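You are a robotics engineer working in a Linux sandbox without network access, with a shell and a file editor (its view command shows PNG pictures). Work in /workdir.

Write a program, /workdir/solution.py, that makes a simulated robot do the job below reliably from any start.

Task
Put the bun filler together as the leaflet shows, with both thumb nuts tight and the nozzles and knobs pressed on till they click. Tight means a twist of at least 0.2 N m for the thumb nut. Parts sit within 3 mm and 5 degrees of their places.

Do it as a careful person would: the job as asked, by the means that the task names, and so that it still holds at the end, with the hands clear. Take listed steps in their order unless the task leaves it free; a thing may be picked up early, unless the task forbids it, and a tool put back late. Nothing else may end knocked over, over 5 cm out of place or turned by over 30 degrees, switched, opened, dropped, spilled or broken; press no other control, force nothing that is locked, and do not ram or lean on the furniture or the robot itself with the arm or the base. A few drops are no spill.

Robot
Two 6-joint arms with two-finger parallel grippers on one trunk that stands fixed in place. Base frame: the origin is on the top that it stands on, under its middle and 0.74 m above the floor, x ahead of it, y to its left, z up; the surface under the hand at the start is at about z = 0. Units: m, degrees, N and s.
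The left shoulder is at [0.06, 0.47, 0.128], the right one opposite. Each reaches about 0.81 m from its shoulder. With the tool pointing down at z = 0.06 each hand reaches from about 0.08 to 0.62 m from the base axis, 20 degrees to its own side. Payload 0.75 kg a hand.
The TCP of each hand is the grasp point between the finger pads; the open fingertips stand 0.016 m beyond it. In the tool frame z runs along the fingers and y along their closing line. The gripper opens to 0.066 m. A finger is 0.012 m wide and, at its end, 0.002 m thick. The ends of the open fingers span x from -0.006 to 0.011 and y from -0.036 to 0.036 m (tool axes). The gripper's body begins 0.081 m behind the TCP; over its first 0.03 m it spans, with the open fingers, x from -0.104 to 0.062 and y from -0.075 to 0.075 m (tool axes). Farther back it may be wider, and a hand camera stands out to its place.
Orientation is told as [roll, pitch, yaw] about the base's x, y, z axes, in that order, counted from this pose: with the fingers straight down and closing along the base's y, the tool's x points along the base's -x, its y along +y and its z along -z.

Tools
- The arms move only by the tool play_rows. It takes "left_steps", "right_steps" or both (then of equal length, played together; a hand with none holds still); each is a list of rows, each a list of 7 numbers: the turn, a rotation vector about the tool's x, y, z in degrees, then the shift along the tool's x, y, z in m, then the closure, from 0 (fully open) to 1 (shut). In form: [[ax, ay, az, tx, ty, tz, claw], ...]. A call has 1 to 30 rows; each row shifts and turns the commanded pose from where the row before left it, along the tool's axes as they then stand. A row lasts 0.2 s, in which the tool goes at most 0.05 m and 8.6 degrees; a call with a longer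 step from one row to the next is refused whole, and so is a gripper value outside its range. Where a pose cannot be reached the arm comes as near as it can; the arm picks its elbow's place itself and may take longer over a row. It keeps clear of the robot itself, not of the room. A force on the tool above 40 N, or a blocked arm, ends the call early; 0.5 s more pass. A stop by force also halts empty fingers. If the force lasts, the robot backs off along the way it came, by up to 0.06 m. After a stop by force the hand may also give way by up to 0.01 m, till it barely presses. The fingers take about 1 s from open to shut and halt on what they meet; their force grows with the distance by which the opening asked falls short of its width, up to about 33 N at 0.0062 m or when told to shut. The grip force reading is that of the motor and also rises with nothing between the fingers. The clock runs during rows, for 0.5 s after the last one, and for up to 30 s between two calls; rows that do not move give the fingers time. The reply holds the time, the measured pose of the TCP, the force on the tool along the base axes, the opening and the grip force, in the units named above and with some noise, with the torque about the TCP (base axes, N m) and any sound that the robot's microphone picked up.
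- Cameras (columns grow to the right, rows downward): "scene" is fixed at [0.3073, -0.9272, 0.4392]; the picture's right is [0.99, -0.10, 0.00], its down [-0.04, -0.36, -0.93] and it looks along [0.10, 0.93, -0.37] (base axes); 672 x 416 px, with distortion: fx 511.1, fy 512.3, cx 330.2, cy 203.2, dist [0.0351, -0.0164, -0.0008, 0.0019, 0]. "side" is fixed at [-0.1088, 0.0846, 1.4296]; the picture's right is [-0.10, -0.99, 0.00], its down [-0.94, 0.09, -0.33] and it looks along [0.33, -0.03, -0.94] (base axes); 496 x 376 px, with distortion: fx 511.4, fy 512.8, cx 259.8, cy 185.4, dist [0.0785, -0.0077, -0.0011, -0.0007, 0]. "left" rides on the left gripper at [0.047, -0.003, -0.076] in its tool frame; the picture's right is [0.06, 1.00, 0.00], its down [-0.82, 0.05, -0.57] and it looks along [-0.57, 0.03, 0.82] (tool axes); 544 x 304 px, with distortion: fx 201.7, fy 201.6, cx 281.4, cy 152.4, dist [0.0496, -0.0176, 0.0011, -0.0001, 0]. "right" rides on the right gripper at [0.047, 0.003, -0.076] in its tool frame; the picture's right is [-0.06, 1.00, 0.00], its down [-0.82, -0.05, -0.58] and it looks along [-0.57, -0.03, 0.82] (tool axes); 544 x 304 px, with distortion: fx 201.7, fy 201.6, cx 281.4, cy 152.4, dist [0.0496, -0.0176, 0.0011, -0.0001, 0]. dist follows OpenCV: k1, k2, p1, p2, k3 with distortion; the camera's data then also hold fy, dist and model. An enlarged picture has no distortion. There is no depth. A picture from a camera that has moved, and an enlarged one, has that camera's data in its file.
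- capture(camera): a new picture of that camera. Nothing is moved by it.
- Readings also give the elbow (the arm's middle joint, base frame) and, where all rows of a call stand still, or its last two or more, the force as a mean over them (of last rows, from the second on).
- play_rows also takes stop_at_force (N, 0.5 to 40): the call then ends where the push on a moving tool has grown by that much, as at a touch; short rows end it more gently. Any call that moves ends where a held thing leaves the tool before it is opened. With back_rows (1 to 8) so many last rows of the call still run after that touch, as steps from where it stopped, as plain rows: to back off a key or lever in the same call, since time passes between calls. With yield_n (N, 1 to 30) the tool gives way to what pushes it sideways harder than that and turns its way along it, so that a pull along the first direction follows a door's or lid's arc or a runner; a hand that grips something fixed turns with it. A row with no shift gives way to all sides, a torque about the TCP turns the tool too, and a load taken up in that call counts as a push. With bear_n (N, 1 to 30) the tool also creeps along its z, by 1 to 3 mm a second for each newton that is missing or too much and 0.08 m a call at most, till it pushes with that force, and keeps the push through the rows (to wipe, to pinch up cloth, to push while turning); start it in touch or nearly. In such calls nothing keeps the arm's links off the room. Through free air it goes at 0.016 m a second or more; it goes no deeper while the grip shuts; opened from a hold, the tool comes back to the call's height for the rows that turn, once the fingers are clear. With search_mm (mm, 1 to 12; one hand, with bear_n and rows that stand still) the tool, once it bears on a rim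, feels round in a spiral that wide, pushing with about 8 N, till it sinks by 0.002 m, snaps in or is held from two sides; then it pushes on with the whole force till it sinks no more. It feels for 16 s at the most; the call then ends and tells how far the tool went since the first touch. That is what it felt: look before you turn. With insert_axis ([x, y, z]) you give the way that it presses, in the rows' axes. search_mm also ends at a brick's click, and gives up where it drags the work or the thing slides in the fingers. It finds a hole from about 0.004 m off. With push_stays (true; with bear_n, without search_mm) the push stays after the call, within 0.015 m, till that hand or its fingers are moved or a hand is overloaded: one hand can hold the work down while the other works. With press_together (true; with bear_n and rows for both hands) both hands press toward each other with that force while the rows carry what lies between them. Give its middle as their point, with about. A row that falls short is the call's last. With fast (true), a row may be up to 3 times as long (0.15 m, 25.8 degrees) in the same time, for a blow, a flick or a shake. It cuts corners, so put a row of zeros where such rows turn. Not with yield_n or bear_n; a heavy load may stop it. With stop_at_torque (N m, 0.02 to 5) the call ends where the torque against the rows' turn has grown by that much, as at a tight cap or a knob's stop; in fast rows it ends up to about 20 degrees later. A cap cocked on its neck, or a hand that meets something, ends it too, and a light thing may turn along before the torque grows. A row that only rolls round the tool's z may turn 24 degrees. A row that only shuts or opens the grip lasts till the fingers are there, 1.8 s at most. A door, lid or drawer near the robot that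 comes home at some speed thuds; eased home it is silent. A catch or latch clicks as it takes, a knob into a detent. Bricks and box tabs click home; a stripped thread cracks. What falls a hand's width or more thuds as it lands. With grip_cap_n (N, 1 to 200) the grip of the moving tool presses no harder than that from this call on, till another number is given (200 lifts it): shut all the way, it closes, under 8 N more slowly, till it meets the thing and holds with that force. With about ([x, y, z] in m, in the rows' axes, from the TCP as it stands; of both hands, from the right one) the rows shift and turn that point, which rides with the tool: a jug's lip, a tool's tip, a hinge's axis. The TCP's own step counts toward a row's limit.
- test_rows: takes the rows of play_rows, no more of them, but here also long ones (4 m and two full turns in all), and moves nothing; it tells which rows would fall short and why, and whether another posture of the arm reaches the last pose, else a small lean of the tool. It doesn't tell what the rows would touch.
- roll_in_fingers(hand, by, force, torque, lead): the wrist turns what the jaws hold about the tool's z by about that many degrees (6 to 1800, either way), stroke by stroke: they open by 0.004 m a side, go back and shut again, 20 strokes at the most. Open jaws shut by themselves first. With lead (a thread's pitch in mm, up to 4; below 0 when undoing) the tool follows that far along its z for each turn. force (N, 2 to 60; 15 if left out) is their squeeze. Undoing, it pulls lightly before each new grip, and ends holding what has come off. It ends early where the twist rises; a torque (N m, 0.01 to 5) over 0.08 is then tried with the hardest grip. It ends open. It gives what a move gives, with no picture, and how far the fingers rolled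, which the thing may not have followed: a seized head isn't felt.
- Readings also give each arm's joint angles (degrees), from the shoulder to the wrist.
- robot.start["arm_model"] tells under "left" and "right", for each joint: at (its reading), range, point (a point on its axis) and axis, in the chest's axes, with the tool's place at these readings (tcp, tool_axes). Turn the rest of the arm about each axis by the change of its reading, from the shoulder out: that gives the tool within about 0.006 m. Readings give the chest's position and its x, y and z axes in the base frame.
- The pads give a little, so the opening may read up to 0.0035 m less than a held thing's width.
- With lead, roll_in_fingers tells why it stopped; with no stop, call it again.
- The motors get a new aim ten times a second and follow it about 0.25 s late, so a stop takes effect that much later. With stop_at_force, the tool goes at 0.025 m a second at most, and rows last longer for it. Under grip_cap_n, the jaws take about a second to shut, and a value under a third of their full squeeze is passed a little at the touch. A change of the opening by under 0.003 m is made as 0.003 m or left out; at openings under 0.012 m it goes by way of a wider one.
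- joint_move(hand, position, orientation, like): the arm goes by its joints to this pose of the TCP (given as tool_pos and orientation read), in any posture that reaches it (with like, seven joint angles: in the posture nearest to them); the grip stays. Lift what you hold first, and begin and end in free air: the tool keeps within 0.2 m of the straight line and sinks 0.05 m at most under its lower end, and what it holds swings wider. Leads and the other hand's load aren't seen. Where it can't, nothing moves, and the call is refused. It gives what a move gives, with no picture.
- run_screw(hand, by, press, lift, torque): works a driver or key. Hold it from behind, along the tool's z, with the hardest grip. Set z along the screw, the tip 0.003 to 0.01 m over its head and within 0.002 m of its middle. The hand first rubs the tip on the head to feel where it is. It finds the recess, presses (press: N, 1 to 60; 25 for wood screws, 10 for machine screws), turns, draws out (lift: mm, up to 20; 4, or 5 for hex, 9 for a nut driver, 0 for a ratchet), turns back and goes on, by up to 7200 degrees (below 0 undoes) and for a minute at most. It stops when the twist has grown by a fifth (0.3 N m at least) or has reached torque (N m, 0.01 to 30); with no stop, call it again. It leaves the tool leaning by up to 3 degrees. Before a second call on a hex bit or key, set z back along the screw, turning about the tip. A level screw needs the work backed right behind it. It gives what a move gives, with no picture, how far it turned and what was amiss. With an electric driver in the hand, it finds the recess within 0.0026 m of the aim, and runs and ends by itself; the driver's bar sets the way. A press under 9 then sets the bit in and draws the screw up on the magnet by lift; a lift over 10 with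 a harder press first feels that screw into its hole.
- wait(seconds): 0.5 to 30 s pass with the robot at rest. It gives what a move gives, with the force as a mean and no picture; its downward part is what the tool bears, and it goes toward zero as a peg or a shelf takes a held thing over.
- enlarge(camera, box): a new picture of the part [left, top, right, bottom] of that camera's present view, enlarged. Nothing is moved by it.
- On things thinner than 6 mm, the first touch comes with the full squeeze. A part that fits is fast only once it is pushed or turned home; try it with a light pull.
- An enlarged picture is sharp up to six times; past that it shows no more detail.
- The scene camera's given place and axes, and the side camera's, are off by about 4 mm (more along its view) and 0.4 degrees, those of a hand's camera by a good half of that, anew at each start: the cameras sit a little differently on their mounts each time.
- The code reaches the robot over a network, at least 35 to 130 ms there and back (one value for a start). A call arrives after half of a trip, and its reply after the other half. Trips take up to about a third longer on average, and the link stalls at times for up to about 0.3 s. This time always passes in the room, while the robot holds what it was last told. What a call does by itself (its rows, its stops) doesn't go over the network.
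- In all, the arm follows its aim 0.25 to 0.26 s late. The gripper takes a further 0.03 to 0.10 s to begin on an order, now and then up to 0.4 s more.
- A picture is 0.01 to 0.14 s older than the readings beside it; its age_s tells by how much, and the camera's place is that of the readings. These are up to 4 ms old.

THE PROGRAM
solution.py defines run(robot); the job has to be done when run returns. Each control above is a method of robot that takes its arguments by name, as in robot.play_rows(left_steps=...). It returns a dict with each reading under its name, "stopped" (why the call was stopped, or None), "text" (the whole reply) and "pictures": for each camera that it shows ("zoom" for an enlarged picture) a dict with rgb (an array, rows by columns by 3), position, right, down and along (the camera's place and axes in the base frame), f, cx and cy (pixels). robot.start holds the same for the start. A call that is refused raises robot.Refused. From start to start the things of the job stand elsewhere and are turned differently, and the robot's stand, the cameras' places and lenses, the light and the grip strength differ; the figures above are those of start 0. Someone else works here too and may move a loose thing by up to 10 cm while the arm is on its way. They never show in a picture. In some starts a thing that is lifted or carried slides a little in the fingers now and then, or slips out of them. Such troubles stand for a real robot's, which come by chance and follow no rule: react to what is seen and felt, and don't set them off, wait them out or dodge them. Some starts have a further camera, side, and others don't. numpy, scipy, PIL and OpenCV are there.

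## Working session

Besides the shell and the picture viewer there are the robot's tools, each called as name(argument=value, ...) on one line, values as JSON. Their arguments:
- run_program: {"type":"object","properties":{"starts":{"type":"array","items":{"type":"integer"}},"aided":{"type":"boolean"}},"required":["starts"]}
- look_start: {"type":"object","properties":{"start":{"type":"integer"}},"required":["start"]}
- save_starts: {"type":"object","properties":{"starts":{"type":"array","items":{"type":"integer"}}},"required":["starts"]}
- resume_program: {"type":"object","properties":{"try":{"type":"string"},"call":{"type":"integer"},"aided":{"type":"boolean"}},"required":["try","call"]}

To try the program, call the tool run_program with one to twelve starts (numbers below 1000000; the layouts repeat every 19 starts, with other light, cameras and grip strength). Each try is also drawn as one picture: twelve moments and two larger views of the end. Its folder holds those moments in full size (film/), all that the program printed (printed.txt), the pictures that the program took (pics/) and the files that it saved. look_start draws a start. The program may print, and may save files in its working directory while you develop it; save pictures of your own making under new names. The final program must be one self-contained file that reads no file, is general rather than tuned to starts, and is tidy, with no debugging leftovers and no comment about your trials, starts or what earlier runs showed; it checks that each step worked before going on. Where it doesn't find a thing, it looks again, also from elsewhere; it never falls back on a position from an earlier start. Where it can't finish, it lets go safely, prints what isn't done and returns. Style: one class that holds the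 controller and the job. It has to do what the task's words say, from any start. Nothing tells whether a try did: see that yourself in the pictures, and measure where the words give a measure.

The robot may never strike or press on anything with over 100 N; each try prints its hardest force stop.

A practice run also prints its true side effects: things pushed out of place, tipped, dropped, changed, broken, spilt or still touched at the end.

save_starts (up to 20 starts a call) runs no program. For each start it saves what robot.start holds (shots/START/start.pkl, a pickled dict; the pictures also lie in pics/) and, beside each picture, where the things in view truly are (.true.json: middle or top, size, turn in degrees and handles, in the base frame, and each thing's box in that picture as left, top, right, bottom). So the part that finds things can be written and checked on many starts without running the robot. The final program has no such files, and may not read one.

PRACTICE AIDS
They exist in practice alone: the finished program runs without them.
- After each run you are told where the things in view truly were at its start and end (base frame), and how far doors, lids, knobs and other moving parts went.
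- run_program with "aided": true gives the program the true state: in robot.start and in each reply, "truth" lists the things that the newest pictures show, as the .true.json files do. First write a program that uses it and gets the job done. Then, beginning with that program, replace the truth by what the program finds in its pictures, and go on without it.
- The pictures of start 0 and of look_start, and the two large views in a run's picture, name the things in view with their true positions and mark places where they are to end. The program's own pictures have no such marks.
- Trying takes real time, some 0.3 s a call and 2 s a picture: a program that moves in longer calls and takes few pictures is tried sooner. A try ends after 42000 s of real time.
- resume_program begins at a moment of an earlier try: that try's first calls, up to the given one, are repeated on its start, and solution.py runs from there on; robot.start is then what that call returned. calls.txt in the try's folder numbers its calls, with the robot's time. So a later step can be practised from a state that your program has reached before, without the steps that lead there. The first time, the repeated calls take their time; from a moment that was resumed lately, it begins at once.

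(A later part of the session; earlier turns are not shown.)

```bash
cd /workdir && cat src/h_handling.py
```

```text
    # ------------------------------------------------------------ measuring parts

    def locate(self, hand, thing, millimetres):
        """Looks at a loose thing and corrects its pose."""
        corners = moved(thing.pose, thing.kind.frame)
        view = self.look(hand, np.vstack([corners + millimetres * MM, corners - millimetres * MM]), wide=False)
        found = self.examine(view, thing.kind, thing.pose, millimetres, self.bodies([thing]))
        if found.quality < 0.3:
            self.lose(thing, thing.pose, "is not where it was")
        thing.pose = at_rest(thing.kind, found.pose)

    def measure_hold(self, hand, view=None):
        """Corrects where the held part sits in the fingers."""
        self.check_hold(hand)
        arm, expected = self.arms[hand], self.held_pose(hand)
        kind, pads, bodies = arm.held.kind, inverse(arm.hold) @ GRIP, self.bodies()
        view = view or self.look(hand, moved(expected, kind.frame), wide=False)
        found = fit(view, kind.shapes, expected, doubt((1.2, 0.5, 1.2), (0.7, 2, 0.7), pads), bodies)
        slid = seek(view, kind.shapes, expected, doubt((3, 0.5, 4), (1, 7, 1), pads), bodies)
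        found = slid if slid.quality > found.quality + 0.06 else found
        if found.quality > 0.3:
            arm.hold = inverse(self.tool(hand)) @ found.pose

    def seated(self):
        return [thing for thing in self.things if thing.state == "seated"]

    def measure_filler(self, hand, view, near):
        """The filler's pose as this view has it, measured best near that pose on the filler, if it shows."""
        arm = self.arms[hand]
        filler = BASE + [placed(thing.kind.shapes[0], thing.pose) for thing in self.seated()]
        bodies = [(thing.kind.shapes, thing.pose) for thing in self.things if thing.state == "loose"]
        bodies += [(arm.held.kind.shapes, self.held_pose(hand))] if arm.held else []
        found = seek(view, filler, self.base, doubt(2, 0.4, near), bodies)
        if found.extent < 100:
            return self.base
        if found.quality < 0.3:
            shifted = seek(view, filler, self.base, doubt((8, 8, 2), (0.4, 0.4, 2), near), bodies)
            found = shifted if shifted.quality > found.quality + 0.08 else found
        if found.quality < 0.2:
            self.oriented = False
            raise RuntimeError("the filler's base is not where it was")
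        slip = untwist(inverse(self.base @ near) @ found.pose @ near) * (0.5, 0.5, 0, 0, 0, 0.5)
        self.base = self.base @ near @ twist(slip) @ inverse(near)
        return found.pose

    def measure_seat(self, hand, step, view):
        """Where the step's seat is, from the filler as it stands and, above the gate, from the mates."""
        arm, seated, filler = self.arms[hand], self.seated(), self.measure_filler(hand, view, step.seat)
        seat, tops = pose(place=(filler @ step.seat)[:3, 3]) @ spin(Z, heading(filler)), []
        for mate in seated if arm.held and self.height(hand, seat) > step.gate else ():
            if mate.kind.name == step.mate and length((mate.pose - step.seat)[:2, 3]) < 0.03:
                bodies = [(thing.kind.shapes, filler @ thing.pose) for thing in seated if thing is not mate]
                bodies += [(step.kind.shapes, self.held_pose(hand))]
                seen = fit(view, mate.kind.shapes, filler @ mate.pose, doubt((0.7, 0.7, 0.2), 0.5), bodies)
                tops.append((inverse(seat) @ seen.pose @ lift(step.gate + (step.seat - mate.pose)[Z, 3]))[:2, 3])
        if tops:
            turn = np.arctan((tops[1] - tops[0])[Y] / (tops[1] - tops[0])[X]) if len(tops) == 2 else 0
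            seat = seat @ shift(*np.mean(tops, 0), 0) @ spin(Z, turn)
        return seat

    def line_up(self, hand, step):
        """Measures the held part and its seat in one picture; gives the seat."""
        seat, corners = self.base @ step.seat, step.kind.frame * (1.2, 1.2, 1)
        if step.aside and self.height(hand, seat) > step.gate:
            nearer = -np.sign(seat[X, Y]) * step.aside
            self.glide(hand, self.holding_at(hand, seat @ shift(0, nearer, step.over + 0.015)))
        mouth = moved(seat @ lift(step.gate), step.kind.shapes[0].box * (1.2, 1.2, 0))
        view = self.look(hand, np.vstack([moved(self.held_pose(hand), corners), mouth]))
        self.measure_hold(hand, view)
        if not self.grip_is_sound(hand, step):
            raise RuntimeError(f"the {step.kind.name} has shifted too far in the fingers")
        return self.measure_seat(hand, step, view)

    def view_seat(self, hand, thing, seat):
        """A view of a released part from aside, and from away from where the present task has gone wrong."""
        kind, middle, bodies = thing.kind, middle_of(thing.kind, seat), self.bodies([thing])
        reach = length(kind.shapes[0].box[0] - kind.shapes[0].box[-1]) / 2
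        postures = np.vstack([self.viewpoints(hand, middle, distance + reach, (0, 15, 30), 0.025)
                              for distance in (0.13, 0.18)])
        spent = np.reshape([(tool_at(side, q) @ self.arms[side].mount)[:3, 3] for side, q in self.mishaps], (-1, 3))

        def merit(q):
            tool = tool_at(hand, q)
            view = Record(pose=tool @ self.arms[hand].mount,
                          bodies=[([FINGER], tool @ T) for T in finger_poses(FULL_OPENING)])
            ray = view.pose[:3, 3] - middle
            return (outline(view, kind.shapes, seat, bodies)[2].sum() * length(ray[:2]) / length(ray) ** 2
                    * length(view.pose[:3, 3] - spent).min(initial=0.15) / (2 + np.abs(q - self.joints(hand)).max()))

        if len(postures):
            self.travel(hand, tool_at(hand, max(postures[::len(postures) // 40 + 1], key=merit)))
            self.set_opening(hand, FULL_OPENING)
        return self.look(hand, moved(seat, kind.frame * 1.3))

    def placement(self, hand, thing, step):
        """The pose of a released part against its seat, from the first of several views that shows it."""
        kind = thing.kind
        for _ in range(3):
            view = self.view_seat(hand, thing, self.base @ step.seat)
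            thing.state, thing.pose = "loose", self.base @ step.seat
            filler = self.measure_filler(hand, view, step.seat)
            seat = filler @ step.seat
            bodies = [(BASE, filler)] + [(other.kind.shapes, filler @ other.pose) for other in self.seated()]
            found = fit(view, kind.shapes, seat, doubt((0.5, 0.5, 1.5), (1, 1, 0.5)), bodies)
            raised = seek(view, kind.shapes, seat @ lift(4 * MM), doubt((1, 1, 5), (3, 3, 1)), bodies)
            found = raised if raised.quality > found.quality + 0.06 else found
            if found.quality * min(colour_share(view, kind, found.pose, bodies) / 0.65, 1) > 0.3:
                break
            self.mishaps.append((hand, self.joints(hand)))
        else:
            self.seat_empty = True
            self.lose(thing, seat, "is not at its seat")
        error, sight = inverse(seat) @ found.pose, unit((inverse(seat) @ view.pose)[:3, 3] - (0, 0, kind.height / 2))
        depth = middle_of(kind, error)[:2] @ sight[:2] / max(sight[:2] @ sight[:2], 0.3)
        return shift(*-sight * np.clip(depth, -6 * MM, 6 * MM)) @ error

    # ------------------------------------------------------------ taking and leaving parts

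    def check_hold(self, hand):
        arm = self.arms[hand]
        thing, opening = arm.held, self.opening(hand) + 1.3 * MM
        if opening < max(thing.kind.width - 4.5 * MM, 3 * MM) or "left the tool" in (self.reply["stopped"] or ""):
            arm.held = None
            self.lose(thing, self.tool(hand), "is not between the fingers")

    def reach_for(self, hand, thing, tool, opening):
        """Brings the open fingers round a part, looking at it twice on the way; gives the tool pose."""
        grasp = inverse(thing.pose) @ tool
        top = moved(thing.pose, thing.kind.skin)[:, Z].max() - (tool @ GRIP)[Z, 3]
        self.set_opening(hand, opening)
        self.travel(hand, self.above(hand, tool, top + 0.04))
        self.locate(hand, thing, 6)
        self.settle(hand, lift(top + 0.009) @ thing.pose @ grasp, (2, 3), 3)
        self.locate(hand, thing, 1.5)
        self.settle(hand, thing.pose @ grasp, (1.8, 1.3))
        return thing.pose @ grasp

    def pick_up(self, move):
        hand, thing, kind, arm = move.hand, move.thing, move.thing.kind, self.arms[move.hand]
        self.reach_for(hand, thing, move.take, kind.width + 0.013)
        self.set_opening(hand, 0, 2)
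        hold = inverse(self.tool(hand)) @ thing.pose @ lift(kind.grip)
        righting = Rotation.from_rotvec(np.cross(hold[:3, Z], unit(hold[:3, Z] * (1, 0, 1)))).as_matrix()
        arm.hold = pose(righting @ hold[:3, :3], hold[:3, 3] * (1, 0, 1)) @ lift(-kind.grip)
        arm.held, arm.move, thing.state = thing, move, "held"
        self.check_hold(hand)
        if self.opening(hand) > kind.width + 3 * MM and not kind.snags[move.hold % len(HOLD_ANGLES)]:
            self.release(hand, thing.pose)
            self.lose(thing, thing.pose, "is not what the fingers closed on")
        self.withdraw(hand)
        self.measure_hold(hand)

    def withdraw(self, hand):
        """Lifts the tool straight up, until what it holds is free of the filler."""
        arm, rise = self.arms[hand], 0.025
        for step in STEPS if arm.held else ():
            place = (inverse(self.base @ step.seat) @ self.held_pose(hand))[:3, 3]
            if step.kind is arm.held.kind and length(place[:2]) < 0.012:
                rise = max(step.over + 0.015 - place[Z], 0.01)
        self.drive(hand, self.raised(hand, self.tool(hand), self.tool(hand)[Z, 3] + rise), 0.4)

    def holding_at(self, hand, place):
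        """The tool pose that has the held part at place, turned as nearly as may be as planned."""
        arm = self.arms[hand]
        turn = heading(inverse(place) @ arm.move.put @ arm.hold)
        if not arm.held.kind.turned:
            turn = np.round(turn / np.pi) * np.pi
        return place @ spin(Z, turn) @ inverse(arm.hold)

    def height(self, hand, place):
        return self.held_pose(hand)[Z, 3] - place[Z, 3]

    def release(self, hand, place):
        """Opens the fingers and lifts them clear of the part."""
        arm = self.arms[hand]
        thing, top = arm.held, moved(self.held_pose(hand), arm.held.kind.skin)[:, Z].max()
        thing.state, thing.pose, arm.held = "loose", place, None
        self.set_opening(hand, thing.kind.width + 0.011, 2)
        self.glide(hand, lift(top + 0.02 - (self.tool(hand) @ GRIP)[Z, 3]) @ self.tool(hand))

    @staticmethod
    def planned_hold(move):
        return inverse(move.thing.kind.holds[move.hold % len(HOLD_ANGLES)])

    def put_down(self, move, place=None):
        hand, place = move.hand, move.put @ self.planned_hold(move) if place is None else place
        self.travel(hand, lift(0.02) @ self.holding_at(hand, place))
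        self.measure_hold(hand)
        self.glide(hand, lift(-2.5 * MM) @ self.holding_at(hand, place), 0.2, free=False)
        self.release(hand, at_rest(move.thing.kind, self.held_pose(hand)))

    def set_aside(self, hand):
        """Puts the held part on a free place of the table."""
        move = self.arms[hand].move
        thing = move.thing
        for stance in sorted(thing.kind.stances, key=lambda T: -T[Z, Z]):
            options = [self.best_grasp(thing, self.site(thing.kind, place, landing=True), move.hold)
                       for place in self.free_places(thing, stance, 8)]
            cost, move.put = min(options, key=lambda option: option[0], default=(np.inf, None))
            if np.isfinite(cost):
                return self.put_down(move)
        move.put = move.take
        self.put_down(move, thing.pose)

    # ------------------------------------------------------------ fitting parts

    def press(self, hand, home, force, floor=-4 * MM):
        """Pushes the tool toward home, harder while nothing gives, and eases off at that force, a click or the floor.

        A close fit jams under a side load, so the aim is moved against the way that the tool strays.
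        """
        aim, push, height = np.zeros(2), 6, self.miss(hand, home)[Z]
        while push < force + 3 and height > floor and not self.clicked:
            if not self.follow(hand, [joints_for(hand, shift(*aim, max(height - MM, 0)) @ home)], min(push, force)):
                break
            miss = self.miss(hand, home)
            aim = np.clip(aim - miss[:2], -8 * MM, 8 * MM)
            push, height = push + 3 * (miss[Z] > height - 1.5 * MM), miss[Z]
        self.follow(hand, [joints_for(hand, lift(max(self.miss(hand, home)[Z] - MM, 0)) @ home)] * 2, push=0.5)

    def stir(self, hand, target, radius):
        """Rubs the held part round a small circle while it bears lightly on what stops it."""
        angle = np.arange(1, 13) * np.pi / 3
        radii = radius * np.minimum(np.arange(12)[::-1] / 3, 1)
        circle = shift(radii * np.cos(angle), radii * np.sin(angle), 0) @ target
        self.follow(hand, joints_for(hand, circle), push=1)

    def sink(self, hand, seat, bottom, force):
        """Lowers the held part to a height over its seat.  False if something holds it up."""
        home, floor = self.holding_at(hand, seat), bottom + 2.5 * MM
        for _ in range(30):
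            if self.clicked or self.height(hand, seat) < floor:
                return True
            goal = max(self.height(hand, seat) - 0.01, bottom - 2 * MM)
            self.glide(hand, lift(goal) @ home, 0.25, free=False)
            stuck = self.height(hand, seat)
            if stuck > max(goal + 3 * MM, floor):
                self.stir(hand, lift(max(stuck - 5 * MM, bottom - 2 * MM)) @ home, 1.5 * MM)
                freed = max(stuck - 2.5 * MM, floor)
                if self.height(hand, seat) > freed:
                    self.press(hand, home, force, floor)
                if self.height(hand, seat) > freed and not self.clicked:
                    return False
        return False

    def insert(self, hand, step):
        """Works the held part down onto its seat, or to the start of its thread; gives the seat."""
        kind = step.kind
        bottom = {"set": 0, "click": CATCH_HEIGHT, "screw": THREAD_LENGTH}[step.finish]
        self.travel(hand, lift(step.over + 0.022) @ self.holding_at(hand, self.base @ step.seat))
        seat = self.line_up(hand, step)
        if step.over > step.gate:
            self.settle(hand, lift(step.over + 6 * MM) @ self.holding_at(hand, seat), (1.8, 3), 3)
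        for attempt in range(12):
            dx, dy, turn = self.random.normal(size=3) * min(attempt // 2, 3) * 0.4
            aim = seat @ shift(dx * MM, dy * MM, 0) @ spin(Z, 0 if kind.turned else turn * DEG)
            if self.height(hand, seat) > step.gate:
                self.settle(hand, lift(step.gate + 4 * MM) @ self.holding_at(hand, aim), (1.2, 2.5))
            if not self.sink(hand, aim, bottom, 6 if kind.top is None or bottom else 21 if attempt else 15):
                stuck = self.height(hand, seat)
                clear = step.gate + 0.012 if stuck > step.gate - 5 * MM else stuck + 5 * MM
                self.glide(hand, lift(clear) @ self.holding_at(hand, seat), free=False)
                seat = self.line_up(hand, step)
                continue
            if step.finish != "screw":
                self.press(hand, self.holding_at(hand, aim), step.force)
            return seat
        raise RuntimeError(f"the {kind.name} does not go in")

    def grip_is_sound(self, hand, step):
        """Whether the held part sits in the fingers nearly as it was taken, and the arm still gets it to its seat."""
        arm, kind = self.arms[hand], step.kind
        planned, actual = self.planned_hold(arm.move) @ lift(kind.grip), arm.hold @ lift(kind.grip)
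        tools = lift(np.array([0, step.over + 0.022])) @ self.holding_at(hand, self.base @ step.seat)
        return (length((planned - actual)[:3, 3]) < 0.012 and planned[:3, Z] @ actual[:3, Z] > np.cos(20 * DEG)
                and joint_room(joints_for(hand, tools)).min() > -5 * DEG)

    def press_top(self, thing, step, force):
        """Presses on a released part with the fingertips."""
        kind, site = thing.kind, self.seat_site(step)
        move = self.easiest_move(thing, site, np.argsort(kind.holds[:, Z, Z])[:17])
        if not np.isfinite(move.cost):
            raise RuntimeError(f"the {kind.name} cannot be reached from above")
        hand, (opening, height) = move.hand, kind.top
        touch = inverse(site.place) @ lift(height + 4 * MM - kind.grip) @ move.take
        proud = thing.pose[Z, 3] - site.place[Z, 3]
        self.set_opening(hand, opening)
        self.travel(hand, self.above(hand, site.place @ touch, kind.height - height + proud + 0.025))
        seat = self.measure_seat(hand, step, self.look(hand, moved(thing.pose, kind.frame * 1.5)))
        self.settle(hand, lift(kind.height - height + proud + 7 * MM) @ seat @ touch, (1.3, 2.5), 4)
        self.glide(hand, seat @ touch, 0.25, free=False)
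        self.press(hand, seat @ touch, force)
        self.glide(hand, lift(kind.height - height + 0.03) @ seat @ touch)

    def tighten(self, nut, step):
        """Runs a nut down its stud, stroke by stroke.  True once it has twice withstood a firm twist.

        Only the short strokes near the thread's end count: in a long one a finger may meet the hopper, and the
        pads would ride off a tight nut.  They slip on it with a twist that rises and falls along its ribs, so the
        strokes end at different angles.  None ends by a torque stop, after which the wrist would swing back.
        """
        seat = self.base @ step.seat
        hand, home, swing = self.rolling_grasp(nut, seat)
        height = np.clip(nut.pose[Z, 3] - seat[Z, 3], 0, THREAD_LENGTH + MM)
        nut.pose = at_rest(nut.kind, lift(height) @ seat)
        home = self.reach_for(hand, nut, home @ shift(-1.5 * MM, 0, 0), NUT_OPENING)
        home = lift(height + seat[Z, 3] - nut.pose[Z, 3]) @ home
        left, ahead, firm = height, 0, 0
        while firm < 2 and left > -4 * MM:
            short = left < LAST_TURNS
            back = min(swing, 25 * DEG) if short else swing
            self.roll(hand, -ahead - back)
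            start, ahead = home @ spin(Z, -back), back * self.random.uniform(-0.2, 0.75) if short else back
            if length(self.miss(hand, start) * (1, 1, 0.7)) > 3 * MM:
                self.settle(hand, start, (1.5, 2.5), 4)
            self.set_opening(hand, 0)
            if abs(self.opening(hand) - nut.kind.width) > 5 * MM:
                raise RuntimeError("the fingers miss the thumb nut")
            if left > max(height - 0.3 * MM, 0.7 * THREAD_LENGTH):
                self.follow(hand, [self.joints(hand)], push=2)
            self.roll(hand, back + ahead)
            loaded = self.wrist_torque(hand)
            self.set_opening(hand, NUT_OPENING)
            left -= THREAD_PITCH * (back + ahead) / (2 * np.pi)
            if self.wrist_torque(hand) - loaded > TIGHT:
                firm, left = firm + short, min(left, LAST_TURNS)
        self.roll(hand, -ahead)
        self.glide(hand, self.above(hand, self.tool(hand), 0.035))
        return firm == 2

    # ------------------------------------------------------------ the job

    def make_room(self):
        """Moves those parts to a free place that the growing filler would hem in before their turn."""
        for thing in list(self.things):
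            site, present = self.resting_site(thing, askew=True), self.things
            turn = max(number for number, step in enumerate(STEPS) if step.kind is thing.kind)
            move = self.easiest_move(thing, site)
            self.things = present + [Record(kind=step.kind, pose=step.seat, state="seated") for step in STEPS[:turn]]
            later, self.things = self.easiest_move(thing, site), present
            if later.cost > max(move.cost + 2, 8):
                self.pick_up(move)
                self.set_aside(move.hand)

    def fetch(self, step):
        """Gets a part for the step into a hand that can take it to its seat."""
        if self.lacks(step.kind):
            self.search()
        if self.lacks(step.kind):
            self.seat_empty = False
            raise RuntimeError(f"one {step.kind.name} is not to be seen")
        for _ in range(4):
            loose = [thing for thing in self.things if thing.kind is step.kind and thing.state == "loose"]
            in_the_way = [thing for thing in loose if on_filler(thing.kind, thing.pose)]
            moves = [move for thing in in_the_way or loose for move in [self.plan(thing, step)] if move]
            if not moves:
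                self.lose(loose[0], loose[0].pose, "cannot be reached where it was seen")
            move = min(moves, key=lambda option: option.cost)
            self.pick_up(move)
            if not move.direct:
                self.put_down(move)
            elif self.grip_is_sound(move.hand, step):
                return
            else:
                self.set_aside(move.hand)
        raise RuntimeError(f"the {step.kind.name} cannot be brought into a good grip")

    def left_at_seat(self, step):
        """A part that is on its stud or has clicked, or one that was lost over the seat and so may stand there."""
        seat = self.base @ step.seat
        for thing in self.things:
            if thing.state == "loose" and thing.kind is step.kind and (step.finish == "screw" or self.clicked):
                if length((thing.pose - seat)[:3, 3]) < THREAD_LENGTH + 3 * MM:
                    return thing
        lost_here = self.lacks(step.kind) and self.last_seen is not None and length(self.last_seen - seat[:2, 3]) < 0.03
        if self.seat_empty or not lost_here:
            return None
        self.last_seen = None
        self.things.append(Record(kind=step.kind, pose=seat, state="loose"))
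        return self.things[-1]

    def secure(self, thing, step, proven=False):
        """Makes sure that a released part is home: by sight, and by its click or its twist unless already proven."""
        for force in (24, 27, 30, None):
            error = self.placement(self.hand, thing, step)
            thing.pose = at_rest(thing.kind, self.base @ step.seat @ error)
            miss = middle_of(thing.kind, error) - middle_of(thing.kind, np.eye(4))
            upright, slack = error[Z, Z] > np.cos(4.2 * DEG), 2 * MM * self.clicked
            home = upright and length(miss[:2]) < 2.5 * MM + slack and miss[Z] < step.proud + slack
            viewpoint = self.hand, self.joints(self.hand)
            if home and (proven or step.finish == "set" or step.finish == "click" and self.clicked):
                thing.state, thing.pose, thing.hand = "seated", step.seat, self.hand
                return
            if force and step.finish == "screw" and miss[Z] < THREAD_LENGTH + 3 * MM:
                proven = self.tighten(thing, step)
            elif force and thing.kind.top is not None and miss[Z] < step.gate and (upright or force < 25):
                self.press_top(thing, step, force)
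            else:
                raise RuntimeError(f"the {thing.kind.name} is not home")
            self.mishaps.append(viewpoint)

    def carry_out(self, step):
        thing = self.left_at_seat(step)
        if thing is None:
            self.fetch(step)
            thing, self.clicked, self.seat_empty = self.arms[self.hand].held, False, False
            self.release(self.hand, self.insert(self.hand, step))
        self.secure(thing, step)
        self.seat_empty = True

    def fitted(self, step):
        """The part that is seated for that step, or None."""
        return next((thing for thing in self.seated()
                     if thing.kind is step.kind and np.array_equal(thing.pose, step.seat)), None)

    def open_steps(self):
        return [step for step in STEPS if not self.fitted(step)]

    def review(self):
        """Makes sure again of the seated parts that have nothing on top of them."""
        clicked, tops = self.clicked, []
        for step in filter(self.fitted, STEPS[::-1]):
            if all(length((step.seat - top)[:2, 3]) > 0.03 for top in tops):
                self.hand, self.clicked = self.fitted(step).hand, False
                self.secure(self.fitted(step), step, proven=True)
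            tops.append(step.seat)
        self.clicked, self.jolted = clicked, False

    def advance(self):
        """Carries out the first open step, once all that a setback has put in doubt is settled."""
        if not self.oriented:
            self.get_bearings()
        if self.jolted:
            self.review()
        for step in self.open_steps()[:1]:
            self.carry_out(step)

    def let_go(self):
        """Gets both hands empty and up."""
        for hand, arm in self.arms.items():
            if not arm.held:
                self.set_opening(hand, min(self.opening(hand) + 0.008, FULL_OPENING))
            if arm.held or self.tool(hand)[Z, 3] < 0.18:
                self.withdraw(hand)
            if arm.held:
                self.set_aside(hand)

    def persist(self, action, *arguments):
        """Tries an action until it works, putting things right after each setback."""
        self.mishaps = []
        for attempt in range(ATTEMPTS):
            try:
                if attempt:
                    self.let_go()
                action(*arguments)
                return True
            except (RuntimeError, ValueError, self.robot.Refused) as setback:
                print("Setback:", setback)
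                self.mishaps += [(self.hand, self.joints(self.hand))] if self.hand else []
        return False

    def work(self):
        if self.persist(self.get_bearings) and self.persist(self.search):
            self.persist(self.make_room)
            for _ in range(2 * len(STEPS)):
                if not (self.open_steps() or self.jolted) or not self.persist(self.advance):
                    break
        self.persist(self.park)
        left = [step.kind.name for step in self.open_steps()]
        print("Not fitted: " + ", ".join(left) if left else "The bun filler is put together.")

    def park(self):
        self.let_go()
        for hand in HANDS:
            self.move_clear(hand, self.home(hand))


def run(robot):
    BunFillerAssembler(robot).work()
```

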